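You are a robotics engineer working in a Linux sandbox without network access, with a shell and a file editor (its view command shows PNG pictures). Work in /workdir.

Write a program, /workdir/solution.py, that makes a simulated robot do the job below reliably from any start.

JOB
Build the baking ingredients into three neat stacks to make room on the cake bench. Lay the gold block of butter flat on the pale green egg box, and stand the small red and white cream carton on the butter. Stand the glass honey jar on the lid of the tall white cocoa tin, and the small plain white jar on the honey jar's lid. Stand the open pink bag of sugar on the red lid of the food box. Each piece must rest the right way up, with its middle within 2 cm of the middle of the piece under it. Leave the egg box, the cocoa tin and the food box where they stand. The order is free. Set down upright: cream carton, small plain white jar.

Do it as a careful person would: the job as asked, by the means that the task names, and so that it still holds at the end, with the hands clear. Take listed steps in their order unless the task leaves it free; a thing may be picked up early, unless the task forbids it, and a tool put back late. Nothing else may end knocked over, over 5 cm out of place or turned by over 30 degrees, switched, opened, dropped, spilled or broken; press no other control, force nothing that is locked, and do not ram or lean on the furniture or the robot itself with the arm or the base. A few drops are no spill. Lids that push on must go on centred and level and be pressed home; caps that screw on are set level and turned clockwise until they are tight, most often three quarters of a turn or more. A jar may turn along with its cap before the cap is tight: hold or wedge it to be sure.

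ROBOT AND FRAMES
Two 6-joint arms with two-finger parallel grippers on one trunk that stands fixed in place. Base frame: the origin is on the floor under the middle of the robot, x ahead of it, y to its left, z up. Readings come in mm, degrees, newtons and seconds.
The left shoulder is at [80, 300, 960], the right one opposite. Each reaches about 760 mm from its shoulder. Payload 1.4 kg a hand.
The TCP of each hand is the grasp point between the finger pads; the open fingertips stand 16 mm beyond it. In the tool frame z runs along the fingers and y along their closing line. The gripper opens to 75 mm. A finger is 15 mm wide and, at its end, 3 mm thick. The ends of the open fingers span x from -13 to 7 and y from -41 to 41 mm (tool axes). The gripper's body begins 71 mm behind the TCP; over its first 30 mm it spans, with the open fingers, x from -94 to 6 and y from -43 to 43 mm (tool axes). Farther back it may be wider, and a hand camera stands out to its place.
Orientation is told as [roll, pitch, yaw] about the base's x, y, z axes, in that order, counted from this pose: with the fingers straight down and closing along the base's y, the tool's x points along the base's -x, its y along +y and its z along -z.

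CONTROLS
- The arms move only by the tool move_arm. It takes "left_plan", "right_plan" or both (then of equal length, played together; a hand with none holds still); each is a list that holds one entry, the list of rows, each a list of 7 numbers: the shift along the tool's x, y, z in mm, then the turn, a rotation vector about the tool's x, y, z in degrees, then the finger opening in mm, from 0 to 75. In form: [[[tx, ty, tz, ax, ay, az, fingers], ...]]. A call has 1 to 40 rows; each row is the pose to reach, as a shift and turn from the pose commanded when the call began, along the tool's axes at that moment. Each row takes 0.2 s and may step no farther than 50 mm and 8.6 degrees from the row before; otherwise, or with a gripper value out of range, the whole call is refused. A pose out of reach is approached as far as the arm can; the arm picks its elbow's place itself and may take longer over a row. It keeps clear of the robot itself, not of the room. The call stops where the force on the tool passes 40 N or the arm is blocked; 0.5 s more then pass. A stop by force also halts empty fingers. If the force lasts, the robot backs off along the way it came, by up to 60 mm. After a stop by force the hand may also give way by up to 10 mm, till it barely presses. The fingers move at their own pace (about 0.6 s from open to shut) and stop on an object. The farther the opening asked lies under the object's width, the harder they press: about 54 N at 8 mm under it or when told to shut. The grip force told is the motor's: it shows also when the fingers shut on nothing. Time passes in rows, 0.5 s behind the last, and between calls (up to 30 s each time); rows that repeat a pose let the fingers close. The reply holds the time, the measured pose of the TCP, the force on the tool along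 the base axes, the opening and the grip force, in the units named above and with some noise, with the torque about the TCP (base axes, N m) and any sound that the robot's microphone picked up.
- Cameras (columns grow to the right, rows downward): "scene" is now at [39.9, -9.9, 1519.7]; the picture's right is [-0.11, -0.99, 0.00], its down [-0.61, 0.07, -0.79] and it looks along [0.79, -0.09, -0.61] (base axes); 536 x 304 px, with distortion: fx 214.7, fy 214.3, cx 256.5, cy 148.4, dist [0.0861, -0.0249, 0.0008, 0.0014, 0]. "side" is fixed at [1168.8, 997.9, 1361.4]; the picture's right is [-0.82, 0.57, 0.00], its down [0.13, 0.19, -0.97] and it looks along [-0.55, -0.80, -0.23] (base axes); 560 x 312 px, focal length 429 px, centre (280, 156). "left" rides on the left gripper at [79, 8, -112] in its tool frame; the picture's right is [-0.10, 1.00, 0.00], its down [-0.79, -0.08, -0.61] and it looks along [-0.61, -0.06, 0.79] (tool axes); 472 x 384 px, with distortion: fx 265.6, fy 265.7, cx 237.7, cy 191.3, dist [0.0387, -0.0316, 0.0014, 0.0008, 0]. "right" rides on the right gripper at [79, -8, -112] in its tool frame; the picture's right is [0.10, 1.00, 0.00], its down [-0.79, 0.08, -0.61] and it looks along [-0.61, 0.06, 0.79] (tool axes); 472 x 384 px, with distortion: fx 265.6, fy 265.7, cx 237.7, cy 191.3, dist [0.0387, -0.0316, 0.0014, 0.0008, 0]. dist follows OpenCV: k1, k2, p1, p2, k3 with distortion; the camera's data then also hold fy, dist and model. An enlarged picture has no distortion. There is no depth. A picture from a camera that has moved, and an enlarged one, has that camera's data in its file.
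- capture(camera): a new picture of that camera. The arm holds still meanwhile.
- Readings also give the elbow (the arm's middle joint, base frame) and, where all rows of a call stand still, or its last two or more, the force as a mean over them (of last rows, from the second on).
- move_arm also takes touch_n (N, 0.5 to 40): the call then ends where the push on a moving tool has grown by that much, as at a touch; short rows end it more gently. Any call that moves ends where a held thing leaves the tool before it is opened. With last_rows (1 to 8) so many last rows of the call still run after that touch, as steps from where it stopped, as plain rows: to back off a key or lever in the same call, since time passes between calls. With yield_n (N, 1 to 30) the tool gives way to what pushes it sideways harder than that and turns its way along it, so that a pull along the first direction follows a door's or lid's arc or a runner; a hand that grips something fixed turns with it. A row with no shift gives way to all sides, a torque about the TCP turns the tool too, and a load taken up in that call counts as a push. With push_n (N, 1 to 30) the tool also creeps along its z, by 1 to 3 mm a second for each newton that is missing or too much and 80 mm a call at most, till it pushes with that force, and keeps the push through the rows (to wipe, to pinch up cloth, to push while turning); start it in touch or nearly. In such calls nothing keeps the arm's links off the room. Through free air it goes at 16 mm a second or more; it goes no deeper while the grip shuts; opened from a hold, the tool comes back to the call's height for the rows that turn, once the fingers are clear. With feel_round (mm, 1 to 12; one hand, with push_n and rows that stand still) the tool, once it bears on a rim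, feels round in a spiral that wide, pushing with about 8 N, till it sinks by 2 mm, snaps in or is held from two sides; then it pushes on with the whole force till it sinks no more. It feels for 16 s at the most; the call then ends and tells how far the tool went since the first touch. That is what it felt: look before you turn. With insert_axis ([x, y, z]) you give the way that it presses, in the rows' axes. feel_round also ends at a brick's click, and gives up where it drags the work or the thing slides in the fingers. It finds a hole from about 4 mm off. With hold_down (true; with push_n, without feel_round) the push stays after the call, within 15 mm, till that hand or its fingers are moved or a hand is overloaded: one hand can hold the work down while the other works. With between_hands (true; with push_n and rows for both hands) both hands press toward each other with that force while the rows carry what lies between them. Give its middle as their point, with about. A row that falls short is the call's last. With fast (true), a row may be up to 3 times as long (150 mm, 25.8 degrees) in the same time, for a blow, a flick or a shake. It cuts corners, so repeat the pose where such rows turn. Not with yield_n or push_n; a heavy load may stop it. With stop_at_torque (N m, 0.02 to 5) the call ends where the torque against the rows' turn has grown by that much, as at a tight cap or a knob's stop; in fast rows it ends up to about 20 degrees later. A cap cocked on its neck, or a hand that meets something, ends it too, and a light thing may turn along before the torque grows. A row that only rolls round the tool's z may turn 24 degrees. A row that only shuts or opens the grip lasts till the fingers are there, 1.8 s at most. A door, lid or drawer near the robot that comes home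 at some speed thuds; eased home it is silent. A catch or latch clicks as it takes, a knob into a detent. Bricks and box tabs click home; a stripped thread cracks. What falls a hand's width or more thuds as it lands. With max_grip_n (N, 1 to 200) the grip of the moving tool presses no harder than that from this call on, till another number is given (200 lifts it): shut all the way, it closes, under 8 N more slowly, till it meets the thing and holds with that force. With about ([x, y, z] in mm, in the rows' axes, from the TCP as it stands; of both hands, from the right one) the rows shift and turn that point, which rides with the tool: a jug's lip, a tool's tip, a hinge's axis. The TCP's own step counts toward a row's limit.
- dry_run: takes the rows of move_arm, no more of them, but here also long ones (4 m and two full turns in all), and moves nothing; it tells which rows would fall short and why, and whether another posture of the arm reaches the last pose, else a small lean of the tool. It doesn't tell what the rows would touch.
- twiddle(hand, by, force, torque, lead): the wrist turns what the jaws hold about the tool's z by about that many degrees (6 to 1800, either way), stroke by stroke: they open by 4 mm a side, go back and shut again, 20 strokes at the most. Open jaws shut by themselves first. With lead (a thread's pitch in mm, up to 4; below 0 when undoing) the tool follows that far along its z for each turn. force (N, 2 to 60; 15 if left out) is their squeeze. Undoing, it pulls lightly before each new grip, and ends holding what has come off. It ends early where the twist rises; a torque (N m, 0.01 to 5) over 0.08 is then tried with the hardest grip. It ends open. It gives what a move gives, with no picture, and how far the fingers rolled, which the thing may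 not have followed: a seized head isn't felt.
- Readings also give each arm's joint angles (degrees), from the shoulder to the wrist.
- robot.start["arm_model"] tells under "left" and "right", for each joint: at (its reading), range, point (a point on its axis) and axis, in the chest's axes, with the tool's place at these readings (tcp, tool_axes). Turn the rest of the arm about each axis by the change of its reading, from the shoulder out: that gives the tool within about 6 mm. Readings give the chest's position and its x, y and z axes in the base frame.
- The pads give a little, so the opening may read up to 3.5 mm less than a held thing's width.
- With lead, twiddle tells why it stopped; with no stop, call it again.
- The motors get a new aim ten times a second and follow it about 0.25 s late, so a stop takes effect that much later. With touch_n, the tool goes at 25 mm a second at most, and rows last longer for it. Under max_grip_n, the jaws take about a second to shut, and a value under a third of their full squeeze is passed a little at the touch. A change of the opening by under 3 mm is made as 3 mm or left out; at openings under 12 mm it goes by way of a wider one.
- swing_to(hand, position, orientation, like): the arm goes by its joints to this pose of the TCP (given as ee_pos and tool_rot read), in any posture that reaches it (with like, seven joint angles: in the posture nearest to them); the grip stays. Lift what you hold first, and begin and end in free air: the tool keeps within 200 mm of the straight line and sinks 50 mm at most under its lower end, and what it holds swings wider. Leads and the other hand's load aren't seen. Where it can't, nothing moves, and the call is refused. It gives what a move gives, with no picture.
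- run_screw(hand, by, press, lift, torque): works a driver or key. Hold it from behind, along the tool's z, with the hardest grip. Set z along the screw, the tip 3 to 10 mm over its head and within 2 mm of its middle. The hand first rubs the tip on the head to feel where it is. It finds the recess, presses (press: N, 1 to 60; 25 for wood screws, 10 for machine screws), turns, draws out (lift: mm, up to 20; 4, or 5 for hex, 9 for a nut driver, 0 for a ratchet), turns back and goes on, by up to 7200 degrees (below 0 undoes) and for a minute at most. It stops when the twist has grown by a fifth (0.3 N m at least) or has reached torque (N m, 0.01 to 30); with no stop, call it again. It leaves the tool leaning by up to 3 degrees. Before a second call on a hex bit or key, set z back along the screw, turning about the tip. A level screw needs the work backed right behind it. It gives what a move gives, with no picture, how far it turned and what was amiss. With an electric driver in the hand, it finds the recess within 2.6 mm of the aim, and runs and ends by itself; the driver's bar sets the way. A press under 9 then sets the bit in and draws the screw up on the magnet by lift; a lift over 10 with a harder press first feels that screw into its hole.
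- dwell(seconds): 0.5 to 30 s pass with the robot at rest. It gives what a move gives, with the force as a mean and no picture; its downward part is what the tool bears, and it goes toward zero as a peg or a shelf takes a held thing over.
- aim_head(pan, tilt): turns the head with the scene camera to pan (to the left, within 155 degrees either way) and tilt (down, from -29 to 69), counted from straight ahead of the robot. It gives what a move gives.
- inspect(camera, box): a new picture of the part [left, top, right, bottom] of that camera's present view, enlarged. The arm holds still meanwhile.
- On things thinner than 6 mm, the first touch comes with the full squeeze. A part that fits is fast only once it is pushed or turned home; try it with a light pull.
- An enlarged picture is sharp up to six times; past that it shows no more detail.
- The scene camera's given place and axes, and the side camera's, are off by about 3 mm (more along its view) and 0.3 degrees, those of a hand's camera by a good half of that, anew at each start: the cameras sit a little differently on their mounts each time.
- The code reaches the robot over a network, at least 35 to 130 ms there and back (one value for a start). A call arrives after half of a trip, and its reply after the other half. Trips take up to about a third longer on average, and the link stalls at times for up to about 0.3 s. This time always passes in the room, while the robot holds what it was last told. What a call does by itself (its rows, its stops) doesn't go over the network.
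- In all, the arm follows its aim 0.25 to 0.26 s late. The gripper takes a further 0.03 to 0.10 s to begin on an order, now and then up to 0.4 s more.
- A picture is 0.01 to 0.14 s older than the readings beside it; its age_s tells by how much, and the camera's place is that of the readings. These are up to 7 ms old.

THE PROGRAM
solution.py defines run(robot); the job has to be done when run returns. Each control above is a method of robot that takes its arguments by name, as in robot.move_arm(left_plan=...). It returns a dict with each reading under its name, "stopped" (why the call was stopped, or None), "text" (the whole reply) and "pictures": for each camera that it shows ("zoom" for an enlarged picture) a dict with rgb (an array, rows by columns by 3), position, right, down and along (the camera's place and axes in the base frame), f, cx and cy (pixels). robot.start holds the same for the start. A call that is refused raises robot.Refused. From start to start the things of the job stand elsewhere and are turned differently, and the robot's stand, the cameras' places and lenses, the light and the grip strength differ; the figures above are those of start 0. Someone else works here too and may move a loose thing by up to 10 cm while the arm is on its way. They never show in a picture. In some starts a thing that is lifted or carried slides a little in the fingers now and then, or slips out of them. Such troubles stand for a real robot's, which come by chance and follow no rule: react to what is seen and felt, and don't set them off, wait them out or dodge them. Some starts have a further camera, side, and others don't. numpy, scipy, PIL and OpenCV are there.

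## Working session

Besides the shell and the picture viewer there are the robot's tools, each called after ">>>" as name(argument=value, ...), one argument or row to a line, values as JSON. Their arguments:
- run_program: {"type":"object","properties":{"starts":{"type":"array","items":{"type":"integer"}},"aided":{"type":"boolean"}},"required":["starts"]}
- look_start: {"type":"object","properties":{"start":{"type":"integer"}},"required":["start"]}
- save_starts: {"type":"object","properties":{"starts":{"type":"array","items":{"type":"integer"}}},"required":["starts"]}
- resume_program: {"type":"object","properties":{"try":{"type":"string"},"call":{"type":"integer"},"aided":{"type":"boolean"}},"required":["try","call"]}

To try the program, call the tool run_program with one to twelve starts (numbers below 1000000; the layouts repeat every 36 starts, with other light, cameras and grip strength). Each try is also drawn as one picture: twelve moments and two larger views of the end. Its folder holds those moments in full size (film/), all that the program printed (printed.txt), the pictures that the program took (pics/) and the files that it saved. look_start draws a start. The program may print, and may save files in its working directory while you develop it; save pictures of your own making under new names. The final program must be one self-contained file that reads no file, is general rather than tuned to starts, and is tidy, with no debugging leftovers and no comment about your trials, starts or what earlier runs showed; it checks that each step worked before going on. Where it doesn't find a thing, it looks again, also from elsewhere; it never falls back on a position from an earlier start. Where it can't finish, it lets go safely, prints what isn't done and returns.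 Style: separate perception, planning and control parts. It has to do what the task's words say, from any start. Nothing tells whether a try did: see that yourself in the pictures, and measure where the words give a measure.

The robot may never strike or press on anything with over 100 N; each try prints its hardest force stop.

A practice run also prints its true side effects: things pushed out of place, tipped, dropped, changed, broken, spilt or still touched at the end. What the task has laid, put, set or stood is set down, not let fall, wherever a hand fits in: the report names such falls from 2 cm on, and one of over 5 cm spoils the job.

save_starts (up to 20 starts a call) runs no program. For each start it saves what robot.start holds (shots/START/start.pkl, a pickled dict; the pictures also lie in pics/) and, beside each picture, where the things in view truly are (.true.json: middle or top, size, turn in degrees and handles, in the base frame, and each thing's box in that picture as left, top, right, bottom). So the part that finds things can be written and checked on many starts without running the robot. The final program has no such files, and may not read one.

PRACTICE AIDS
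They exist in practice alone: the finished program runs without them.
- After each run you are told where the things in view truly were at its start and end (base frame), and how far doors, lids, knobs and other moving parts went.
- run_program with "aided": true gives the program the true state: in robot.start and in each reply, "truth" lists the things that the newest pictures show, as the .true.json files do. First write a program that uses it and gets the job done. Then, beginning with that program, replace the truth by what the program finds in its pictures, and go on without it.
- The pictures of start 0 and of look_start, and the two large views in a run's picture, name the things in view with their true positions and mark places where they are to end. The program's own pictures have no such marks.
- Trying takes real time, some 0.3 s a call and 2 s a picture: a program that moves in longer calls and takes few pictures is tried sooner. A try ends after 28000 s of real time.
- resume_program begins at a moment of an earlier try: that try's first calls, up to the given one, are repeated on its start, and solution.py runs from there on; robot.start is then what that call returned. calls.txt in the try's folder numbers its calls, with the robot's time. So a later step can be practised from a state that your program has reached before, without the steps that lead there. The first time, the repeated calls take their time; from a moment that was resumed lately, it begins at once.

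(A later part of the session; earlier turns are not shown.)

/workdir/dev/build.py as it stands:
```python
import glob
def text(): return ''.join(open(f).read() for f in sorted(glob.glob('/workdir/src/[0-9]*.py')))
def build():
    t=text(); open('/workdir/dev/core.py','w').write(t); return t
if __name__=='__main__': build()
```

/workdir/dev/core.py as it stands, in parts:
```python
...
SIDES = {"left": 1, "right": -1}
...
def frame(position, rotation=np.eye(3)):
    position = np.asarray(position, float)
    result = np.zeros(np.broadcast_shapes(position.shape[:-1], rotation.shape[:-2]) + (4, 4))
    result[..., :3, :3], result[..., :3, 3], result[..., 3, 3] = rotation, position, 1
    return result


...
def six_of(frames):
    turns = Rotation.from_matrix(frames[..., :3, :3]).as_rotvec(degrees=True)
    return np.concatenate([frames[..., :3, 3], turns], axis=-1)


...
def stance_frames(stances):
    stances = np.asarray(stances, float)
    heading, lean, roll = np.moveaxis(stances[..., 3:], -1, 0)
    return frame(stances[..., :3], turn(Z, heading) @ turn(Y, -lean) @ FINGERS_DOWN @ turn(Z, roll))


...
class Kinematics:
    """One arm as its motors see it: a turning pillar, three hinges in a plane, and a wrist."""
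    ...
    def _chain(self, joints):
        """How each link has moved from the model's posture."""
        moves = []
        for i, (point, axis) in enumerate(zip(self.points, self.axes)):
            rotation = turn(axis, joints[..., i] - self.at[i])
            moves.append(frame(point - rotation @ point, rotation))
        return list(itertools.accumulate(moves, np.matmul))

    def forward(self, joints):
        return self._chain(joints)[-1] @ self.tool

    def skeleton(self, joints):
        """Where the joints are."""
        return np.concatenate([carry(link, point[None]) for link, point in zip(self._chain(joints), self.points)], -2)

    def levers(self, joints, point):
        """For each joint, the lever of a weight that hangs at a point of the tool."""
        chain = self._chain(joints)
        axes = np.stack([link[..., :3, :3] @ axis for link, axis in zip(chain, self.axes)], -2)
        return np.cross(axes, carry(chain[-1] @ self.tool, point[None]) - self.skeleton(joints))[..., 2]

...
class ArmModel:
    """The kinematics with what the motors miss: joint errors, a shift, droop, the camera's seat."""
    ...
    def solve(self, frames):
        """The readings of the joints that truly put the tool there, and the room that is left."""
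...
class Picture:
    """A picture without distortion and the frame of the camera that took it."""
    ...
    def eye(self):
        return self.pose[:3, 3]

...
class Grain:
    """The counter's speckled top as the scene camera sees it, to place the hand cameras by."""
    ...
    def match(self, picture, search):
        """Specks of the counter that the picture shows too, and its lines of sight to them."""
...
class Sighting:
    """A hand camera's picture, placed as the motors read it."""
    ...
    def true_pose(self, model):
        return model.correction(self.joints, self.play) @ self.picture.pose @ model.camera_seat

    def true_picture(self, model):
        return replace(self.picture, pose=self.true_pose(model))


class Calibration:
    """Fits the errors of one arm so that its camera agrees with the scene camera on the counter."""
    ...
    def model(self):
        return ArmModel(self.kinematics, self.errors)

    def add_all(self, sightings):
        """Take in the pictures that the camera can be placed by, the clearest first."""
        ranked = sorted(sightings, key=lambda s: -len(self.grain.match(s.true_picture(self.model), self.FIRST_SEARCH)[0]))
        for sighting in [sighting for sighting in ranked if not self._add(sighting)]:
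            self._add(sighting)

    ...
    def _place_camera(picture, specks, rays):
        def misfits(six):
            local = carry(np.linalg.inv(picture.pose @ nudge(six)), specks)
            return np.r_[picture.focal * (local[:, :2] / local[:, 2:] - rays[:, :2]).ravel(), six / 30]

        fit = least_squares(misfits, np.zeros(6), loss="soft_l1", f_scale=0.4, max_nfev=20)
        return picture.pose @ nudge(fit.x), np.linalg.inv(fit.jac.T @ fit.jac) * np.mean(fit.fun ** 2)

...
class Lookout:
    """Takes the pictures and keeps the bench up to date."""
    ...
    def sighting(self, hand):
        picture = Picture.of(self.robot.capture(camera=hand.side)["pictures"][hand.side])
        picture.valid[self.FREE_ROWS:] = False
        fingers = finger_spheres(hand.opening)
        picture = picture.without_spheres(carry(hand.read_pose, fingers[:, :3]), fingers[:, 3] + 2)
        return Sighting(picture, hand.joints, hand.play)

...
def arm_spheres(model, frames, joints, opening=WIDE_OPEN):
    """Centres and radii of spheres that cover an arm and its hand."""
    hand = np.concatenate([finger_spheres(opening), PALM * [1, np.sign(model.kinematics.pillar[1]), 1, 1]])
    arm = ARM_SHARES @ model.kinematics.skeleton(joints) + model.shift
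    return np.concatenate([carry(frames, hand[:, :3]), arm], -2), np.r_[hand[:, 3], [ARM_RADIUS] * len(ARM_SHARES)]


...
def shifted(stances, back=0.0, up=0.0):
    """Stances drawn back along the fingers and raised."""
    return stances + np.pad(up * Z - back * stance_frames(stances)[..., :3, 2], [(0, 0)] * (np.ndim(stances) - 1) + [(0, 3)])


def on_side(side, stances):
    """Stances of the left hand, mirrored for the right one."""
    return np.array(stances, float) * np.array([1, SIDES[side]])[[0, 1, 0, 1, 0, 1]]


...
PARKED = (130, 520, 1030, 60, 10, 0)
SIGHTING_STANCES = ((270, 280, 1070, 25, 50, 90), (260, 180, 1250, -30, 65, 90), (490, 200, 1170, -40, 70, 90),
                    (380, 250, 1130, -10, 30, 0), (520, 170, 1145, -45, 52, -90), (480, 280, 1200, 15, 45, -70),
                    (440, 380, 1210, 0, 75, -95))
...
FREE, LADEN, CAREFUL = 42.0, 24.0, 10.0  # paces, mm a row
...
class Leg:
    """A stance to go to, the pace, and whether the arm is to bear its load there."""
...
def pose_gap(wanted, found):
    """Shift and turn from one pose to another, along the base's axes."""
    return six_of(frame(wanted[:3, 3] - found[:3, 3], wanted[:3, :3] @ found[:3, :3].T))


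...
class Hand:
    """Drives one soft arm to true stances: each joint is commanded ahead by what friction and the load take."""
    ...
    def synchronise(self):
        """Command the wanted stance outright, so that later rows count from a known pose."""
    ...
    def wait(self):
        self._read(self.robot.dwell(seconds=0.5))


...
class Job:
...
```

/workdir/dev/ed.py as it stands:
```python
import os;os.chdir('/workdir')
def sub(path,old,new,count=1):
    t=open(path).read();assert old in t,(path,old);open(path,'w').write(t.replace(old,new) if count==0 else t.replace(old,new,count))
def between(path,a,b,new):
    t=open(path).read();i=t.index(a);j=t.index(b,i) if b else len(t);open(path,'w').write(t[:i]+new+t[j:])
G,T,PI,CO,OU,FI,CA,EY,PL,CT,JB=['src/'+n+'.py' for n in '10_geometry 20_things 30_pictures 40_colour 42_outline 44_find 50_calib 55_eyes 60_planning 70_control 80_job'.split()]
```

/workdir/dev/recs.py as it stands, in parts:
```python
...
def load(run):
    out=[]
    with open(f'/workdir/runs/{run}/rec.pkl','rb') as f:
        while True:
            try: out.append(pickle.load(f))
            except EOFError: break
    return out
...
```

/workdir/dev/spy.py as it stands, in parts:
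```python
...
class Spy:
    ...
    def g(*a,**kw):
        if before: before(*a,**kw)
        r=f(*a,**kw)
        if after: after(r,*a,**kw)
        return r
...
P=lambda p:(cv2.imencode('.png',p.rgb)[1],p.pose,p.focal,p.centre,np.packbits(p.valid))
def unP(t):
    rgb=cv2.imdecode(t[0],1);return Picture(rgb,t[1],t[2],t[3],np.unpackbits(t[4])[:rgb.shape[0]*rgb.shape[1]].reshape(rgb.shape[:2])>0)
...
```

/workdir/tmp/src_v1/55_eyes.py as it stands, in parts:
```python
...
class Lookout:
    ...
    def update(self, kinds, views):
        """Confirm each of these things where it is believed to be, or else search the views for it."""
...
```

```bash
cd /workdir; cat > dev/exp2.py <<'EOF'
import sys; sys.path.insert(0,'/workdir/dev')
import spy,core,pickle
from core import *
def stances(hand,n,seed):
    rng=np.random.default_rng(seed);out=[]
    C=rng.uniform([380,-130,1120,-45,25,-1.5],[600,330,1230,45,80,1.5],(4000,6));C[:,5]=np.round(C[:,5])*90
    C=C[(C[:,5]!=0)|(C[:,4]<45)]
    S=on_side(hand.side,C);F=stance_frames(S);j,room=hand.model.solve(F);c,r=arm_spheres(hand.model,F,j)
    low=np.where(c[...,0]>330,c[...,2]-r,2000).min(-1)
    return S[(room>25)&(low>1085)&(low<1150)&(np.abs(j[:,4]-90)<60)][:n]
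def work(job):
    for hand in job.hands.values():
        back=hand.stance-[60,0,0,0,0,0]
        hand.go(*(Leg(s,FREE) for s in (back,shifted(back,up=100),on_side(hand.side,PARKED))));hand.synchronise()
    job.lookout=L=Lookout(job.robot,job.hands);out=dict(pano=spy.P(L.panorama),model=job.robot.start['arm_model'],chest=(job.robot.start['chest position'],job.robot.start['chest axes']))
    for hand in job.hands.values():
        rec=out[hand.side]=[];hist=[]
        def shot(tag):
            hand.wait();s=L.sighting(hand);hist.append(hand.joints);rec.append(dict(tag=tag,pic=spy.P(s.picture),joints=s.joints,play=s.play,hist=list(hist)));hist.clear()
        def go(s,p=FREE): hand.go(Leg(s,p));hist.append(hand.joints)
        hist.append(hand.joints)
        for s in on_side(hand.side,SIGHTING_STANCES): go(s);shot('tour')
        go(on_side(hand.side,(440,250,1260,0,50,0)))
        for i,s in enumerate(stances(hand,20,1)):
            go(shifted(s,up=45));go(s);shot('wide')
            if i%4==0:
                for dy in(25,-25):
                    go(s+[0,dy,0,0,0,0]);go(s,CAREFUL);shot('back')
            go(shifted(s,up=45))
        go(on_side(hand.side,(400,330,1260,0,50,0)));go(on_side(hand.side,PARKED))
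    pickle.dump(out,open('wide.pkl','wb'))
def hook(s): core.Job.work=work
def run(robot): spy.HOOK=hook;spy.run(robot,verbose=False)
EOF
cat > solution.py <<'EOF'
import sys; sys.path.insert(0,'/workdir/dev')
import exp2
def run(robot): exp2.run(robot)
EOF
cd dev; python3 build.py; cat > /tmp/t.py <<'EOF'
import sys; sys.path.insert(0,'/workdir/dev')
from util import *
import exp2
class R: start=shot(0)[0]
for side in SIDES:
    h=Hand(R,side);S=exp2.stances(h,20,1);print(np.c_[S,h.model.solve(stance_frames(S))[0]].round());
    print(h.model.solve(stance_frames(on_side(side,SIGHTING_STANCES)))[0].round())
    A=np.array([shifted(s,up=45) for s in S]);u=np.linspace(0,1,20)[:,None,None];P=A[:-1]*(1-u)+A[1:]*u;F=stance_frames(P);j,room=h.model.solve(F);c,r=arm_spheres(h.model,F,j);print(np.where(c[...,0]>330,c[...,2]-r,2000).min(),room.min());break
EOF
timeout 100 python3 /tmp/t.py
```

```text
[[ 389.  113. 1171.  -39.   60.   90.   34.  -21.  105.   35.   86.  -93.]
 [ 577.   64. 1185.  -43.   62.   90.   24.   21.   61.   37.   73.  -99.]
 [ 562.  277. 1193.  -23.   67.  -90.  -12.   13.   74.   30.   59.   75.]
 [ 518.  189. 1177.  -17.   47.   90.   20.   12.   62.   59.   92.  -88.]
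 [ 569.  207. 1186.  -19.   68.  -90.    0.   10.   81.   22.   72.   83.]
 [ 590.  236. 1194.   31.   77.  -90.   17.   10.   86.   14.  136.  104.]
 [ 532.  253. 1159.   40.   70.   90.   25.   23.   67.   42.  149.  -53.]
 [ 559.   85. 1150.  -19.   77.   90.   32.   10.   98.   -5.  102.  -87.]
 [ 484.  238. 1191.    6.   73.  -90.    7.  -16.  109.   14.  102.   94.]
 [ 417.  291. 1137.   23.   42.   -0.    8.    0.   74.   68.  110.   24.]
 [ 443.  313. 1149.   19.   78.   90.   19.  -19.  124.   -1.  127.  -81.]
 [ 575.  207. 1165.   -1.   51.   90.   19.   24.   52.   54.  104.  -79.]
 [ 471.  186. 1156.   10.   65.  -90.   21.  -13.  107.   24.  117.  104.]
 [ 553.  101. 1145.  -37.   75.   90.   22.    5.  102.   -2.   76.  -94.]
 [ 419.  248. 1153.   12.   45.  -90.    8.  -13.   91.   59.  104.  105.]
 [ 476.  271. 1162.    0.   76.  -90.   -3.  -20.  121.    2.   87.   89.]
 [ 428.  146. 1178.   -5.   57.   90.   40.   -4.   87.   45.  118.  -69.]
 [ 445.   48. 1138.  -38.   73.   90.   39.   -9.  116.    0.   91.  -90.]
 [ 500.  157. 1184.  -39.   59.   90.   16.   -1.   85.   38.   71. -102.]
 [ 537.  271. 1150.   15.   76.  -90.    5.   -7.  114.   -2.  109.   95.]]
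[[  45.  -30.  121.   67.  136.  -29.]
 [  60.  -37.   94.   62.  117.  -76.]
 [   7.  -12.  107.   18.   59. -103.]
 [   9.    2.   69.   79.   89.   -1.]
 [   1.   21.   60.   56.   57.   59.]
 [   1.    9.   55.   72.  102.   82.]
 [ -30.  -19.  108.   17.   62.   87.]]
1130.7929387393058 -11.224773931280538
```

```bash
cd /workdir/dev; python3 - <<'EOF'
from ed import *
sub('dev/exp2.py',"    return S[(room>25)&(low>1085)&(low<1150)&(np.abs(j[:,4]-90)<60)][:n]","""    up=hand.model.solve(stance_frames(shifted(S,up=45)))[1]
    ok=(room>25)&(up>15)&(low>1085)&(low<1150)&(np.abs(j[:,4]-90)<62);S,C=S[ok],C[ok]
    a=np.flatnonzero((C[:,1]<60)&(C[:,3]>-15))[:n//2];b=np.flatnonzero(C[:,1]>=60)[:n-len(a)];i=np.r_[a,b]
    return S[i[np.argsort(C[i,5],kind='stable')]]""")
sub('dev/exp2.py',"(4000,6)","(12000,6)")
EOF
timeout 100 python3 /tmp/t.py
```

```text
[[ 522.   23. 1186.  -12.   73.  -90.   32.    7.   89.   11.  109.   96.]
 [ 392.  -38. 1165.  -10.   79.  -90.   56.   -5.  110.    0.  135.  101.]
 [ 577.   53. 1180.    7.   73.  -90.   32.   18.   76.   17.  128.  103.]
 [ 556.  -37. 1203.   -8.   75.  -90.   38.   23.   65.   19.  119.   99.]
 [ 486.  -54. 1157.  -15.   57.  -90.   42.   20.   64.   42.  113.  106.]
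 [ 449.   48. 1167.   -7.   58.  -90.   37.   -1.   88.   38.  115.  106.]
 [ 494.  -30. 1158.  -10.   57.  -90.   41.   19.   66.   42.  115.  108.]
 [ 474.  -59. 1181.  -13.   68.  -90.   46.   13.   78.   24.  120.  104.]
 [ 562.  277. 1193.  -23.   67.  -90.  -12.   13.   74.   30.   59.   75.]
 [ 569.  207. 1186.  -19.   68.  -90.    0.   10.   81.   22.   72.   83.]
 [ 590.  236. 1194.   31.   77.  -90.   17.   10.   86.   14.  136.  104.]
 [ 484.  238. 1191.    6.   73.  -90.    7.  -16.  109.   14.  102.   94.]
 [ 471.  186. 1156.   10.   65.  -90.   21.  -13.  107.   24.  117.  104.]
 [ 417.  291. 1137.   23.   42.   -0.    8.    0.   74.   68.  110.   24.]
 [ 528.   45. 1138.    6.   72.   90.   45.   24.   74.   18.  138.  -69.]
 [ 454.   27. 1187.  -11.   74.   90.   51.    5.   91.   13.  128.  -77.]
 [ 389.  113. 1171.  -39.   60.   90.   34.  -21.  105.   35.   86.  -93.]
 [ 532.  253. 1159.   40.   70.   90.   25.   23.   67.   42.  149.  -53.]
 [ 559.   85. 1150.  -19.   77.   90.   32.   10.   98.   -5.  102.  -87.]
 [ 443.  313. 1149.   19.   78.   90.   19.  -19.  124.   -1.  127.  -81.]]
[[  45.  -30.  121.   67.  136.  -29.]
 [  60.  -37.   94.   62.  117.  -76.]
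 [   7.  -12.  107.   18.   59. -103.]
 [   9.    2.   69.   79.   89.   -1.]
 [   1.   21.   60.   56.   57.   59.]
 [   1.    9.   55.   72.  102.   82.]
 [ -30.  -19.  108.   17.   62.   87.]]
1131.6680559580734 15.562711001436242
```

>>> run_program(
  starts=[13,20,16,22],
)

```text
start 13: the program ran to its end; ended at 438 s after 344 calls; force stops 0; side effects: none; picture: runs/022_start13/film.png
truly, at the start (base frame, mm): butter pack middle [524.0, -29.0, 930.0], turned 0.0 degrees; egg box middle [612.0, 148.0, 945.0], turned 178.0 degrees; light cream carton middle [474.0, 155.0, 976.0], turned 21.0 degrees; honey jar middle [530.0, -212.0, 958.0], turned 111.0 degrees; lid middle [664.0, -299.0, 1030.0], turned -119.0 degrees; small jar middle [530.0, -330.0, 943.0], turned -90.0 degrees; lid middle [530.0, -212.0, 1002.0], turned 111.0 degrees; bag of sugar middle [481.0, -119.0, 979.0], turned 0.0 degrees; lid middle [660.0, -90.0, 969.0], turned -90.0 degrees; jar lid middle [530.0, -330.0, 973.0], turned -90.0 degrees; lid middle [474.0, 155.0, 1041.0], turned 21.0 degrees; cocoa tin middle [664.0, -299.0, 973.0], turned -119.0 degrees; top tool unit drawer middle [662.0, -335.0, 780.0], slid to 0.0 (shut 0.0, open 475.0); food box middle [660.0, -90.0, 940.0], turned -90.0 degrees; left tin cupboard door middle [464.0, 414.0, 511.0], turned to 0.0 degrees (shut 0.0, open 108.0); second tool unit drawer middle [662.0, -335.0, 636.0], slid to 0.0 (shut 0.0, open 475.0)
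truly, at the end (base frame, mm): butter pack middle [524.0, -29.0, 930.0], turned 0.0 degrees; egg box middle [612.0, 148.0, 945.0], turned 178.0 degrees; light cream carton middle [474.0, 155.0, 976.0], turned 21.0 degrees; honey jar middle [530.0, -212.0, 958.0], turned 111.0 degrees; lid middle [664.0, -299.0, 1030.0], turned -119.0 degrees; small jar middle [530.0, -330.0, 943.0], turned -90.0 degrees; lid middle [530.0, -212.0, 1002.0], turned 111.0 degrees; bag of sugar middle [481.0, -119.0, 979.0], turned 0.0 degrees; lid middle [660.0, -90.0, 969.0], turned -90.0 degrees; jar lid middle [530.0, -330.0, 973.0], turned -90.0 degrees
truly, parts that move: top tool unit drawer slides from 0 (shut) to 475 (open) mm: 0 at the start, 0 to 0 on the way, 0 at the end; left tin cupboard door turns from 0 (shut) to 108 (open) degrees: 0 at the start, 0 to 0 on the way, 0 at the end; second tool unit drawer slides from 0 (shut) to 475 (open) mm: 0 at the start, 0 to 0 on the way, 0 at the end; turntable plate turns from 0 (shut) to 360 (open) degrees: 0 at the start, 0 to 0 on the way, 0 at the end

start 20: the program ran to its end; ended at 422 s after 342 calls; force stops 0; side effects: none; picture: runs/022_start20/film.png
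truly, at the start (base frame, mm): butter pack middle [601.0, -57.0, 930.0], turned 0.0 degrees; egg box middle [699.0, 139.0, 945.0], turned 103.0 degrees; light cream carton middle [533.0, 209.0, 976.0], turned -92.0 degrees; honey jar middle [571.0, -247.0, 958.0], turned -11.0 degrees; lid middle [694.0, -358.0, 1030.0], turned -85.0 degrees; small jar middle [580.0, -330.0, 943.0], turned -90.0 degrees; lid middle [571.0, -247.0, 1002.0], turned -11.0 degrees; bag of sugar middle [572.0, -142.0, 979.0], turned 0.0 degrees; lid middle [710.0, -90.0, 969.0], turned -90.0 degrees; jar lid middle [580.0, -330.0, 973.0], turned -90.0 degrees; lid middle [533.0, 209.0, 1041.0], turned -92.0 degrees; cocoa tin middle [694.0, -358.0, 973.0], turned -85.0 degrees; top tool unit drawer middle [712.0, -335.0, 780.0], slid to 0.0 (shut 0.0, open 475.0); food box middle [710.0, -90.0, 940.0], turned -90.0 degrees; second tool unit drawer middle [712.0, -335.0, 636.0], slid to 0.0 (shut 0.0, open 475.0); left tin cupboard door middle [514.0, 414.0, 511.0], turned to 0.0 degrees (shut 0.0, open 108.0)
truly, at the end (base frame, mm): butter pack middle [601.0, -57.0, 930.0], turned 0.0 degrees; egg box middle [699.0, 139.0, 945.0], turned 103.0 degrees; light cream carton middle [533.0, 209.0, 976.0], turned -92.0 degrees; honey jar middle [571.0, -247.0, 958.0], turned -11.0 degrees; lid middle [694.0, -358.0, 1030.0], turned -85.0 degrees; small jar middle [580.0, -330.0, 943.0], turned -90.0 degrees; lid middle [571.0, -247.0, 1002.0], turned -11.0 degrees; bag of sugar middle [572.0, -142.0, 979.0], turned 0.0 degrees; lid middle [710.0, -90.0, 969.0], turned -90.0 degrees
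truly, parts that move: top tool unit drawer slides from 0 (shut) to 475 (open) mm: 0 at the start, 0 to 0 on the way, 0 at the end; second tool unit drawer slides from 0 (shut) to 475 (open) mm: 0 at the start, 0 to 0 on the way, 0 at the end; left tin cupboard door turns from 0 (shut) to 108 (open) degrees: 0 at the start, 0 to 0 on the way, 0 at the end; turntable plate turns from 0 (shut) to 360 (open) degrees: 0 at the start, 0 to 0 on the way, 0 at the end

start 16: the program ran to its end; ended at 437 s after 343 calls; force stops 0; side effects: none; picture: runs/022_start16/film.png
truly, at the start (base frame, mm): butter pack middle [553.0, 75.0, 930.0], turned 0.0 degrees; egg box middle [683.0, 279.0, 945.0], turned 157.0 degrees; light cream carton middle [539.0, 253.0, 976.0], turned 178.0 degrees; honey jar middle [586.0, -129.0, 958.0], turned 31.0 degrees; lid middle [695.0, -274.0, 1030.0], turned -15.0 degrees; small jar middle [580.0, -280.0, 943.0], turned -90.0 degrees; lid middle [586.0, -129.0, 1002.0], turned 31.0 degrees; bag of sugar middle [530.0, -32.0, 979.0], turned 0.0 degrees; lid middle [710.0, -40.0, 969.0], turned -90.0 degrees; jar lid middle [580.0, -280.0, 973.0], turned -90.0 degrees; lid middle [539.0, 253.0, 1041.0], turned 178.0 degrees; cocoa tin middle [695.0, -274.0, 973.0], turned -15.0 degrees; top tool unit drawer middle [712.0, -285.0, 780.0], slid to 0.0 (shut 0.0, open 475.0); second tool unit drawer middle [712.0, -285.0, 636.0], slid to 0.0 (shut 0.0, open 475.0); food box middle [710.0, -40.0, 940.0], turned -90.0 degrees; right tin cupboard door middle [514.0, 166.0, 511.0], turned to 0.0 degrees (shut 0.0, open 108.0)
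truly, at the end (base frame, mm): butter pack middle [553.0, 75.0, 930.0], turned 0.0 degrees; egg box middle [683.0, 279.0, 945.0], turned 157.0 degrees; light cream carton middle [539.0, 253.0, 976.0], turned 178.0 degrees; honey jar middle [586.0, -129.0, 958.0], turned 31.0 degrees; lid middle [695.0, -274.0, 1030.0], turned -15.0 degrees; small jar middle [580.0, -280.0, 943.0], turned -90.0 degrees; lid middle [586.0, -129.0, 1002.0], turned 31.0 degrees; bag of sugar middle [530.0, -32.0, 979.0], turned 0.0 degrees; lid middle [710.0, -40.0, 969.0], turned -90.0 degrees
truly, parts that move: top tool unit drawer slides from 0 (shut) to 475 (open) mm: 0 at the start, 0 to 0 on the way, 0 at the end; second tool unit drawer slides from 0 (shut) to 475 (open) mm: 0 at the start, 0 to 0 on the way, 0 at the end; right tin cupboard door turns from 0 (shut) to 108 (open) degrees: 0 at the start, 0 to 0 on the way, 0 at the end; turntable plate turns from 0 (shut) to 360 (open) degrees: 0 at the start, 0 to 0 on the way, 0 at the end

start 22: the program ran to its end; ended at 421 s after 343 calls; force stops 0; side effects: none; picture: runs/022_start22/film.png
truly, at the start (base frame, mm): butter pack middle [532.0, 153.0, 930.0], turned 0.0 degrees; egg box middle [680.0, 331.0, 945.0], turned 164.0 degrees; light cream carton middle [546.0, 332.0, 976.0], turned -172.0 degrees; honey jar middle [505.0, -139.0, 958.0], turned 103.0 degrees; lid middle [707.0, -171.0, 1030.0], turned -124.0 degrees; small jar middle [580.0, -230.0, 943.0], turned -90.0 degrees; lid middle [505.0, -139.0, 1002.0], turned 103.0 degrees; bag of sugar middle [582.0, -18.0, 979.0], turned 0.0 degrees; lid middle [710.0, 10.0, 969.0], turned -90.0 degrees; jar lid middle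 [580.0, -230.0, 973.0], turned -90.0 degrees; lid middle [546.0, 332.0, 1041.0], turned -172.0 degrees; top tool unit drawer middle [712.0, -235.0, 780.0], slid to 0.0 (shut 0.0, open 475.0); cocoa tin middle [707.0, -171.0, 973.0], turned -124.0 degrees; second tool unit drawer middle [712.0, -235.0, 636.0], slid to 0.0 (shut 0.0, open 475.0); right tin cupboard door middle [514.0, 216.0, 511.0], turned to 0.0 degrees (shut 0.0, open 108.0); food box middle [710.0, 10.0, 940.0], turned -90.0 degrees
truly, at the end (base frame, mm): butter pack middle [532.0, 153.0, 930.0], turned 0.0 degrees; egg box middle [680.0, 331.0, 945.0], turned 164.0 degrees; light cream carton middle [546.0, 332.0, 976.0], turned -172.0 degrees; honey jar middle [505.0, -139.0, 958.0], turned 103.0 degrees; lid middle [707.0, -171.0, 1030.0], turned -124.0 degrees; small jar middle [580.0, -230.0, 943.0], turned -90.0 degrees; lid middle [505.0, -139.0, 1002.0], turned 103.0 degrees; bag of sugar middle [582.0, -18.0, 979.0], turned 0.0 degrees; lid middle [710.0, 10.0, 969.0], turned -90.0 degrees; lid middle [546.0, 332.0, 1041.0], turned -172.0 degrees
truly, parts that move: top tool unit drawer slides from 0 (shut) to 475 (open) mm: 0 at the start, 0 to 0 on the way, 0 at the end; second tool unit drawer slides from 0 (shut) to 475 (open) mm: 0 at the start, 0 to 0 on the way, 0 at the end; right tin cupboard door turns from 0 (shut) to 108 (open) degrees: 0 at the start, 0 to 0 on the way, 0 at the end; turntable plate turns from 0 (shut) to 360 (open) degrees: 0 at the start, 0 to 0 on the way, 0 at the end
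```

```bash
cd /workdir; cat > dev/twide.py <<'EOF'
from recs import *
out=[]
for run in sys.argv[1:]:
    D=pickle.load(open(f'/workdir/runs/{run}/wide.pkl','rb'));G=Grain(spy.unP(D['pano']));chest=frame(D['chest'][0],np.array(D['chest'][1]).T)
    for side in SIDES:
        K=Kinematics(D['model'][side],chest);C=Calibration(K,G);S=[Sighting(spy.unP(r['pic']),r['joints'],r['play']) for r in D[side]]
        C.add_all(S[:7]);M=C.model;e0=C.errors.copy();n0=len(C.fixes);fixes=[]
        for s,r in zip(S,D[side]):
            pic=s.true_picture(M);ok=True
            for search in(20,5):
                sp,rays=G.match(pic,search)
                if len(sp)<28: ok=False;break
                pose,cov=C._place_camera(pic,sp,rays);pic=replace(pic,pose=pose)
            f=dict(tag=r['tag'],joints=s.joints,play=s.play,hist=r['hist'],read=s.picture.pose,ok=ok)
            if ok:
                f.update(pose=pose,cov=cov,n=len(sp));g=pose_gap(pose,s.true_pose(M))
                if run==sys.argv[1]: print(side[0],r['tag'],s.joints.round().astype(int),np.sign(s.play).astype(int),len(sp),'true-model',g[:3],(g[3:]*10).round(),'sd',np.sqrt(np.diag(cov))[:3])
            fixes.append(f)
        out.append(dict(run=run,side=side,model=D['model'][side],chest=chest,fixes=fixes,e0=e0));print(run,side,n0,sum(f['ok'] for f in fixes))
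pickle.dump(out,open('/workdir/tmp/wide.pkl','wb'))
EOF
export OMP_NUM_THREADS=1; cd dev; timeout 550 python3 twide.py 022_start{20,13,16,22}
```

```text
l tour [ 45 -30 121  67 136 -30] [-1  1 -1  1 -1  1] 183 true-model [0.2 0.7 0.2] [1. 1. 3.] sd [0.1 0.1 0.1]
l tour [ 60 -37  94  62 117 -76] [-1  1  1  1  1  1] 281 true-model [-0.4 -0.7 -0.2] [-1. -5. -3.] sd [0.1 0.1 0.1]
l tour [   7  -12  107   18   59 -103] [ 1 -1  1  1  1  1] 165 true-model [ 0.4  0.  -0.5] [ 1.  1. -0.] sd [0.2 0.1 0.1]
l tour [ 8  2 69 79 90 -1] [-1 -1  1 -1 -1 -1] 234 true-model [-0.1 -0.7  0.8] [ 0.  1. -1.] sd [0.1 0.1 0. ]
l tour [ 1 21 60 55 57 59] [ 1 -1  1  1  1 -1] 138 true-model [0.1 2.  1. ] [0. 1. 1.] sd [0.2 0.2 0.1]
l tour [  2   9  55  72 102  82] [-1  1  1 -1 -1 -1] 152 true-model [-0.7 -0.4 -2.1] [ 2. -2. -0.] sd [0.2 0.1 0.1]
l tour [-29 -19 108  17  62  86] [ 1  1 -1  1  1 -1] 85 true-model [ 0.9 -0.5  1.3] [-1. -0.  0.] sd [0.2 0.2 0.1]
l wide [ 32   7  89  10 109  96] [ 1  1 -1  1  1  1] 71 true-model [  2.3   0.9 -13.5] [ 9. -8. -3.] sd [1.  0.7 0.6]
l back [ 32   8  87  13 109  96] [-1 -1  1 -1 -1 -1] 71 true-model [  1.7   0.5 -12.1] [10. -7. -2.] sd [1.1 0.6 0.6]
l back [ 32   8  88  11 109  96] [ 1  1 -1  1  1  1] 64 true-model [ 0.8 -0.6 -4.8] [ 9. -2. -1.] sd [0.7 0.5 0.4]
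l wide [ 57  -5 110   1 135 102] [-1  1 -1  1 -1 -1] 80 true-model [ 0.3 -0.1 -5.4] [ 9. -3. -1.] sd [0.3 0.2 0.2]
l wide [ 39  23  66  18 120  99] [-1  1 -1  1 -1  1] 62 true-model [ 1.   0.6 -4.9] [ 8. -1. -1.] sd [0.6 0.4 0.3]
l wide [ 42  21  63  43 113 106] [ 1  1 -1  1  1 -1] 106 true-model [ 0.1 -0.7 -4.2] [ 6.  0. -1.] sd [0.3 0.2 0.1]
l back [ 42  20  65  42 113 106] [-1 -1  1 -1 -1 -1] 113 true-model [ 0.7 -0.1 -4. ] [7. 0. 1.] sd [0.2 0.2 0.1]
l back [ 42  21  63  42 112 106] [ 1  1 -1  1  1  1] 109 true-model [ 0.8  0.5 -4.4] [6. 0. 0.] sd [0.2 0.2 0.1]
l wide [ 37  -1  88  38 115 106] [-1  1 -1  1 -1 -1] 138 true-model [-0.1 -0.  -3.7] [ 5. -1. -1.] sd [0.1 0.1 0.1]
l wide [ 41  19  66  42 115 107] [ 1 -1 -1 -1  1  1] 109 true-model [ 0.8  0.2 -4.7] [8. 1. 0.] sd [0.2 0.1 0.1]
l wide [ 46  13  78  24 120 103] [-1  1  1 -1  1  1] 93 true-model [ 0.9 -0.1 -5.5] [ 8. -1. -1.] sd [0.4 0.2 0.2]
l wide [-12  13  74  30  58  75] [ 1  1 -1  1  1  1] 51 true-model [ 0.4 -4.9 -0.8] [ 7. -0.  4.] sd [1.2 1.4 0.6]
l back [-11  12  75  29  59  75] [-1  1 -1  1 -1 -1] 43 true-model [ 0.4 -0.3  0.4] [2. 0. 1.] sd [0.8 0.8 0.4]
l back [-12  13  74  30  58  75] [ 1 -1  1 -1  1  1] 41 true-model [-0.  -0.8  0.2] [3. 0. 1.] sd [0.7 0.7 0.3]
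l wide [ 0 10 81 22 73 83] [-1  1 -1  1 -1 -1] 30 true-model [-0.6  0.7 -2.8] [ 3. -2. -1.] sd [0.9 0.9 0.4]
l wide [ 16  10  85  13 136 104] [ 1  1 -1  1 -1 -1] 56 true-model [-3.1  1.9 -3. ] [ 3. -4. -5.] sd [0.2 0.2 0.1]
l wide [  7 -16 109  15 103  94] [ 1 -1  1 -1 -1  1] 101 true-model [ 0.   1.  -2.1] [ 3.  0. -1.] sd [0.3 0.2 0.1]
l wide [ 21 -13 107  25 117 104] [-1  1 -1  1 -1 -1] 52 true-model [ 2.7 -6.2  1.5] [6. 6. 2.] sd [1.1 1.  0.6]
l back [ 21 -13 107  24 117 104] [-1  1 -1  1 -1 -1] 46 true-model [ 2.2 -4.6  4.8] [4. 8. 0.] sd [1.  0.9 0.5]
l back [ 20 -13 107  24 117 104] [ 1  1 -1  1  1  1] 44 true-model [ 1.8 -2.2  0.3] [4. 4. 1.] sd [0.9 0.8 0.5]
l wide [  8   1  74  67 110  24] [-1  1 -1  1 -1  1] 130 true-model [-0.2  1.  -0.4] [-1. -0.  0.] sd [0.2 0.2 0.1]
l wide [ 45  25  74  18 138 -69] [-1  1 -1  1 -1 -1] 168 true-model [ 2.3  1.7 -0.2] [ 5. -0. -2.] sd [0.2 0.1 0.1]
l wide [ 51   5  91  13 128 -77] [-1  1 -1  1  1 -1] 185 true-model [ 1.7  0.2 -0.1] [ 5. -1. -3.] sd [0.1 0.1 0.1]
l wide [ 34 -21 105  35  85 -93] [ 1  1 -1  1  1  1] 167 true-model [ 1.  -0.8 -0.8] [ 4. -0.  0.] sd [0.1 0.1 0.1]
l back [ 34 -20 105  35  86 -93] [-1 -1  1  1 -1 -1] 172 true-model [ 1.1 -0.9 -0.9] [4. 1. 0.] sd [0.1 0.1 0.1]
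l back [ 34 -21 105  35  85 -93] [ 1  1 -1 -1  1  1] 167 true-model [ 0.9 -0.5 -1. ] [3. 0. 0.] sd [0.1 0.1 0.1]
l wide [ 25  24  66  43 149 -53] [ 1  1 -1  1 -1  1] 69 true-model [2.8 1.9 0.7] [ 2.  2. -0.] sd [0.6 0.4 0.2]
l wide [ 32  10  98  -5 102 -87] [-1 -1 -1  1 -1  1] 146 true-model [1.  1.8 0.9] [ 4. -0. -2.] sd [0.2 0.2 0.1]
l wide [ 19 -19 125  -2 127 -81] [ 1 -1 -1  1 -1  1] 82 true-model [0.8 2.3 1.8] [ 2. -0. -2.] sd [0.2 0.1 0.1]
022_start20 left 7 36
r tour [ 46 -30 121  67 136 -29] [-1  1 -1  1 -1  1] 92 true-model [ 1.3 -0.3 -0. ] [-2. -1. -1.] sd [0.3 0.3 0.2]
r tour [ 60 -38  94  62 117 -76] [-1  1  1  1  1  1] 132 true-model [-2.8  1.   0.9] [-1. -4.  1.] sd [0.4 0.4 0.2]
r tour [   7  -12  107   18   59 -103] [ 1 -1  1  1  1  1] 59 true-model [-2.1 -0.9  0.8] [-0. -0. -2.] sd [0.6 0.5 0.4]
r tour [ 9  2 69 79 90 -1] [-1 -1  1 -1 -1 -1] 254 true-model [-0.2  0.9 -0.5] [1. 0. 2.] sd [0.1 0.1 0. ]
r tour [ 1 21 60 55 57 59] [ 1 -1  1  1  1 -1] 134 true-model [ 0.6 -1.4 -0.3] [ 1. -1. -1.] sd [0.3 0.2 0.1]
r tour [  2   9  56  72 101  82] [-1  1  1 -1 -1 -1] 261 true-model [-0.3  0.6  1.1] [-0.  2.  1.] sd [0.2 0.1 0.1]
r tour [-30 -19 109  17  61  87] [ 1  1 -1  1  1 -1] 103 true-model [ 0.4  0.3 -0.1] [ 3. -2.  0.] sd [0.3 0.3 0.2]
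r wide [ 32   8  89  11 109  96] [ 1  1 -1  1  1 -1] 85 true-model [ 1.4  0.6 -0.5] [-6. -1. -3.] sd [0.5 0.3 0.2]
r back [ 32   7  89  11 110  96] [ 1  1  1 -1  1  1] 80 true-model [ 1.8  1.2 -1.4] [-8. -1. -3.] sd [0.6 0.5 0.3]
r back [ 32   7  89  12 109  96] [-1 -1  1 -1 -1 -1] 80 true-model [ 1.8  1.1 -1.7] [-8. -2. -4.] sd [0.5 0.3 0.2]
r wide [ 56  -5 110   0 136 101] [ 1  1 -1  1 -1  1] 90 true-model [ 2.4  0.7 -4.8] [-10.  -6.  -4.] sd [0.2 0.2 0.1]
r wide [ 32  18  76  17 128 104] [-1  1 -1  1 -1 -1] 81 true-model [-0.5 -1.4 -1.7] [-6. -1. -0.] sd [0.4 0.3 0.1]
r wide [ 38  23  66  18 120  99] [-1  1 -1  1 -1 -1] 68 true-model [ 2.4  2.6 -1.9] [-10.  -0.  -4.] sd [0.7 0.6 0.3]
r wide [ 42  20  64  42 113 106] [-1  1 -1  1 -1  1] 194 true-model [ 1.1  1.6 -3.2] [-9. -2. -1.] sd [0.1 0.1 0.1]
r back [ 42  20  64  42 113 106] [ 1  1 -1  1  1  1] 185 true-model [ 2.1  0.6 -3.2] [-9. -2. -2.] sd [0.2 0.1 0.1]
r back [ 43  20  64  42 113 106] [-1 -1  1 -1 -1 -1] 184 true-model [ 1.9  0.2 -3.1] [-9. -2. -3.] sd [0.1 0.1 0.1]
r wide [ 37  -1  88  38 115 106] [-1  1 -1  1  1  1] 177 true-model [ 0.9  1.4 -1.7] [-8. -0. -1.] sd [0.2 0.1 0.1]
r wide [ 41  18  66  42 115 108] [ 1  1 -1  1  1 -1] 204 true-model [ 1.5  0.8 -2.6] [-8. -1. -1.] sd [0.2 0.1 0.1]
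r wide [ 46  13  78  24 121 103] [-1 -1  1 -1 -1  1] 171 true-model [ 1.4  2.2 -4.1] [-11.  -3.  -2.] sd [0.2 0.2 0.1]
r wide [-12  13  74  30  59  75] [-1  1 -1  1 -1 -1] 112 true-model [-0.1 -1.4 -1.7] [ 2. -2. -1.] sd [0.3 0.2 0.2]
r back [-12  13  75  29  58  75] [ 1 -1  1 -1  1  1] 111 true-model [ 0.1 -1.3 -0.9] [ 2. -2.  0.] sd [0.3 0.2 0.2]
r back [-12  13  74  30  58  75] [-1  1 -1  1 -1 -1] 112 true-model [ 0.4 -1.1 -1.6] [ 2. -2. -1.] sd [0.3 0.2 0.2]
r wide [ 0 10 81 21 72 83] [-1 -1  1 -1 -1  1] 102 true-model [ 0.3 -1.9 -1.8] [-0. -2.  0.] sd [0.3 0.2 0.1]
r wide [ 17  10  85  14 136 104] [-1  1 -1  1 -1  1] 57 true-model [ 1.5  3.7 -0.4] [-7.  4. -2.] sd [0.4 0.3 0.2]
r wide [  7 -17 109  14 102  94] [-1  1 -1  1 -1  1] 121 true-model [ 0.4  0.2 -0.3] [-3. -1. -1.] sd [0.2 0.2 0.1]
r wide [ 21 -13 107  24 117 104] [ 1  1 -1  1  1 -1] 195 true-model [0.6 1.4 0.6] [-4.  1. -1.] sd [0.2 0.1 0.1]
r back [ 20 -13 107  24 117 104] [ 1  1 -1  1  1  1] 187 true-model [1.1 1.4 0.4] [-5.  1. -1.] sd [0.1 0.1 0.1]
r back [ 21 -13 107  24 117 104] [-1  1 -1  1 -1 -1] 191 true-model [0.8 1.2 0.5] [-5.  1. -2.] sd [0.1 0.1 0.1]
r wide [  8   0  74  67 110  24] [-1  1 -1  1  1  1] 259 true-model [-0.7  0.2  1. ] [1. 0. 2.] sd [0.1 0.1 0. ]
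r wide [ 45  25  74  18 138 -69] [-1  1 -1  1  1  1] 72 true-model [ 2.3 -2.  -2.3] [-2. -1.  1.] sd [0.5 0.3 0.3]
r wide [ 51   5  91  14 128 -77] [-1  1 -1  1  1 -1] 96 true-model [ 1.7 -0.5 -2.9] [-2. -2.  0.] sd [0.2 0.2 0.1]
r wide [ 35 -21 105  35  86 -93] [-1  1 -1  1 -1  1] 124 true-model [ 0.8 -0.5 -1.7] [-2.  1. -3.] sd [0.2 0.2 0.1]
r back [ 34 -21 106  35  86 -93] [ 1  1 -1 -1  1  1] 119 true-model [ 0.7 -0.4 -1.4] [-3.  1. -3.] sd [0.2 0.2 0.1]
r back [ 35 -20 105  35  86 -92] [-1 -1  1  1 -1 -1] 115 true-model [ 0.7  0.1 -2.3] [-2.  1. -3.] sd [0.2 0.2 0.1]
r wide [ 26  23  67  42 149 -53] [-1  1  1  1 -1  1] 89 true-model [-0.8 -0.3  1.3] [1. 1. 1.] sd [0.3 0.3 0.2]
r wide [ 32  10  98  -5 102 -87] [-1  1 -1  1 -1  1] 48 true-model [ 0.4 -1.1 -4. ] [ 1. -3. -1.] sd [0.3 0.2 0.2]
r wide [ 18 -19 124  -1 127 -81] [ 1  1 -1  1  1 -1] 79 true-model [-0.2 -1.1 -1. ] [ 4. -3.  3.] sd [0.3 0.2 0.2]
022_start20 right 7 37
022_start13 left 7 35
022_start13 right 7 37
022_start16 left 7 30
022_start16 right 7 37
022_start22 left 7 36
022_start22 right 6 36
```

```bash
cd /workdir; cat > dev/twide2.py <<'EOF'
from util import *
np.set_printoptions(precision=2)
D=pickle.load(open('/workdir/tmp/wide.pkl','rb'))
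def twist(axis,point,cam):
    """camera-frame six for one degree about an axis"""
    return np.r_[np.cross(np.radians(axis),cam[:3,3]-point)@cam[:3,:3],axis@cam[:3,:3]]
arms=[]
for a in D:
    K=Kinematics(a['model'],a['chest']);sg=SIDES[a['side']];F=[f for f in a['fixes'] if f['ok']]
    for f in F:
        f['s']=Sighting(Picture(None,f['read'],1,None,None),f['joints'],f['play']);f['W']=np.linalg.inv(np.linalg.cholesky(4*f['cov']+np.diag(Calibration.ROUGHNESS**2)));f['inv']=np.linalg.inv(f['pose'])
    def res(e): M=ArmModel(K,e);return np.concatenate([f['W']@six_of(f['inv']@f['s'].true_pose(M)) for f in F])
    fit=least_squares(lambda e:np.r_[res(e),e/ArmModel.SPREAD],a['e0'],x_scale=ArmModel.SPREAD,loss='soft_l1',f_scale=3,max_nfev=8);e=fit.x;r=res(e)
    J=np.stack([(res(e+d)-r)/.01 for d in np.diag(ArmModel.SPREAD)*.01],1)
    cand={}
    for f in F:
        q=f['joints'];ch=K._chain(q);ax=[l[:3,:3]@x for l,x in zip(ch,K.axes)];pt=K.skeleton(q);cam=f['pose'];tw=[f['W']@twist(x,p,cam) for x,p in zip(ax,pt)];c={}
        tool=K.forward(q)
        for i in range(6):
            c[f'play{i}']=tw[i]*f['play'][i]/ArmModel.PLAY[i]
            c[f'mean{i}']=tw[i]
            for n,p in(('z',[0,0,-80.]),('x',[100,0,-80.])):
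                if i: c[f'grav{i}{n}']=tw[i]*K.levers(q,np.array(p))[i]/100
            for j in range(6): c[f'lin{i}_{j}']=tw[i]*(q[j]-K.at[j])/100
            for k in(1,2,3):
                c[f'sin{k}_{i}']=tw[i]*np.sin(np.radians(k*q[i]));c[f'cos{k}_{i}']=tw[i]*np.cos(np.radians(k*q[i]))
            for n,v in zip('xyz',np.eye(3)):
                R=ch[i-1][:3,:3] if i else np.eye(3);m=np.array([sg,1,sg])[n=='y' and 1 or n=='z' and 2 or 0];c[f'tilt{i}{n}']=f['W']@twist(R@v,pt[i],cam)*m
                c[f'len{i}{n}']=f['W']@np.r_[(ch[i][:3,:3]@v)@cam[:3,:3],0,0,0]*(sg if n=='y' else 1)
        for n,v in zip('xyz',np.eye(3)): c['scale'+n]=f['W']@np.r_[(v*(cam[:3,3]-[500,0,910]))@cam[:3,:3]/100,0,0,0]
        for k,v in c.items(): cand.setdefault(k,[]).append(v)
    w=1/np.sqrt(1+(r/3)**2)**.5
    arms.append(dict(r=r*w,J=J*w[:,None],e=e/ArmModel.SPREAD,cand={k:np.concatenate(v)*w for k,v in cand.items()},name=a['run'][4:]+a['side'][0],tags=[f['tag'] for f in F]))
pickle.dump(arms,open('/workdir/tmp/wide_lin.pkl','wb'))
def solve(glob,per=()):
    n=22+len(per);A=[];b=[]
    N=n*len(arms)+len(glob)
    for i,a in enumerate(arms):
        M=np.zeros((len(a['r'])+n,N));M[:-n,i*n:i*n+n]=np.c_[(a['J'],)+tuple(a['cand'][k]*s for k,s in per)];M[-n:,i*n:i*n+n]=np.eye(n)
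        for g,k in enumerate(glob): M[:-n,n*len(arms)+g]=a['cand'][k]
        A.append(M);b.append(-np.r_[a['r'],a['e'],np.zeros(len(per))])
    A=np.vstack(A);b=np.concatenate(b);H=A.T@A+1e-3*np.eye(N);x=np.linalg.solve(H,A.T@b);return np.sum((A@x-b)**2),x[n*len(arms):],x[:n*len(arms)].reshape(-1,n)[:,22:]
print('n',sum(len(a['r']) for a in arms),'chi',solve([])[0]);G=[];P=[]
for step in range(6):
    R=sorted([(solve(G+[k],P)[0],'G',k) for k in arms[0]['cand'] if k not in G]+[(solve(G,P+[(k,2. if k[:3]=='len' else .5)])[0]+35,'P',k) for k in arms[0]['cand']])
    print([(round(c),t,k) for c,t,k in R[:7]]);c,t,k=R[0]
    (G.append(k) if t=='G' else P.append((k,2. if k[:3]=='len' else .5)));c,g,p=solve(G,P);print('  ',dict(zip(G,g.round(2))),{k:p[:,i]*s for i,(k,s) in enumerate(P)})
EOF
export OMP_NUM_THREADS=1; cd dev; timeout 550 python3 twide2.py
```

```text
n 1704 chi 3218.3376108972593
[(1594, 'G', 'tilt0y'), (1613, 'P', 'tilt0y'), (2393, 'G', 'lin5_0'), (2440, 'P', 'lin5_0'), (2759, 'G', 'lin4_0'), (2794, 'G', 'tilt5y'), (2817, 'P', 'tilt5y')]
   {'tilt0y': np.float64(-0.85)} {}
[(1512, 'G', 'grav1z'), (1520, 'G', 'lin2_1'), (1524, 'G', 'grav2z'), (1531, 'G', 'cos1_1'), (1537, 'P', 'grav1z'), (1539, 'G', 'cos2_1'), (1540, 'G', 'grav1x')]
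   {'tilt0y': np.float64(-0.82), 'grav1z': np.float64(-0.1)} {}
[(1459, 'P', 'tilt0x'), (1474, 'G', 'lin2_1'), (1474, 'G', 'sin3_1'), (1474, 'G', 'cos2_1'), (1475, 'G', 'lin4_3'), (1475, 'G', 'lin0_3'), (1479, 'G', 'cos1_1')]
   {'tilt0y': np.float64(-0.86), 'grav1z': np.float64(-0.12)} {'tilt0x': array([ 0.16, -0.18, -0.15, -0.03,  0.08, -0.08, -0.22, -0.13])}
[(1387, 'G', 'lin2_1'), (1389, 'G', 'sin3_1'), (1396, 'G', 'cos2_1'), (1396, 'G', 'lin0_3'), (1398, 'G', 'len1z'), (1399, 'G', 'cos1_1'), (1400, 'G', 'lin4_3')]
   {'tilt0y': np.float64(-0.88), 'grav1z': np.float64(-0.1), 'lin2_1': np.float64(0.56)} {'tilt0x': array([ 0.16, -0.18, -0.15, -0.03,  0.07, -0.08, -0.22, -0.13])}
[(1358, 'G', 'sin3_1'), (1359, 'G', 'tilt4y'), (1360, 'G', 'lin1_3'), (1361, 'G', 'lin0_3'), (1363, 'G', 'lin4_3'), (1365, 'G', 'cos2_1'), (1365, 'G', 'play4')]
   {'tilt0y': np.float64(-0.88), 'grav1z': np.float64(-0.11), 'lin2_1': np.float64(0.51), 'sin3_1': np.float64(-0.17)} {'tilt0x': array([ 0.17, -0.18, -0.14, -0.03,  0.09, -0.08, -0.22, -0.12])}
[(1315, 'G', 'sin1_1'), (1318, 'G', 'sin2_1'), (1319, 'G', 'lin1_1'), (1331, 'G', 'lin0_3'), (1332, 'G', 'tilt4y'), (1333, 'G', 'play4'), (1335, 'G', 'lin1_3')]
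   {'tilt0y': np.float64(-0.89), 'grav1z': np.float64(-0.08), 'lin2_1': np.float64(0.39), 'sin3_1': np.float64(-0.42), 'sin1_1': np.float64(1.17)} {'tilt0x': array([ 0.18, -0.17, -0.13, -0.02,  0.1 , -0.06, -0.2 , -0.11])}
```

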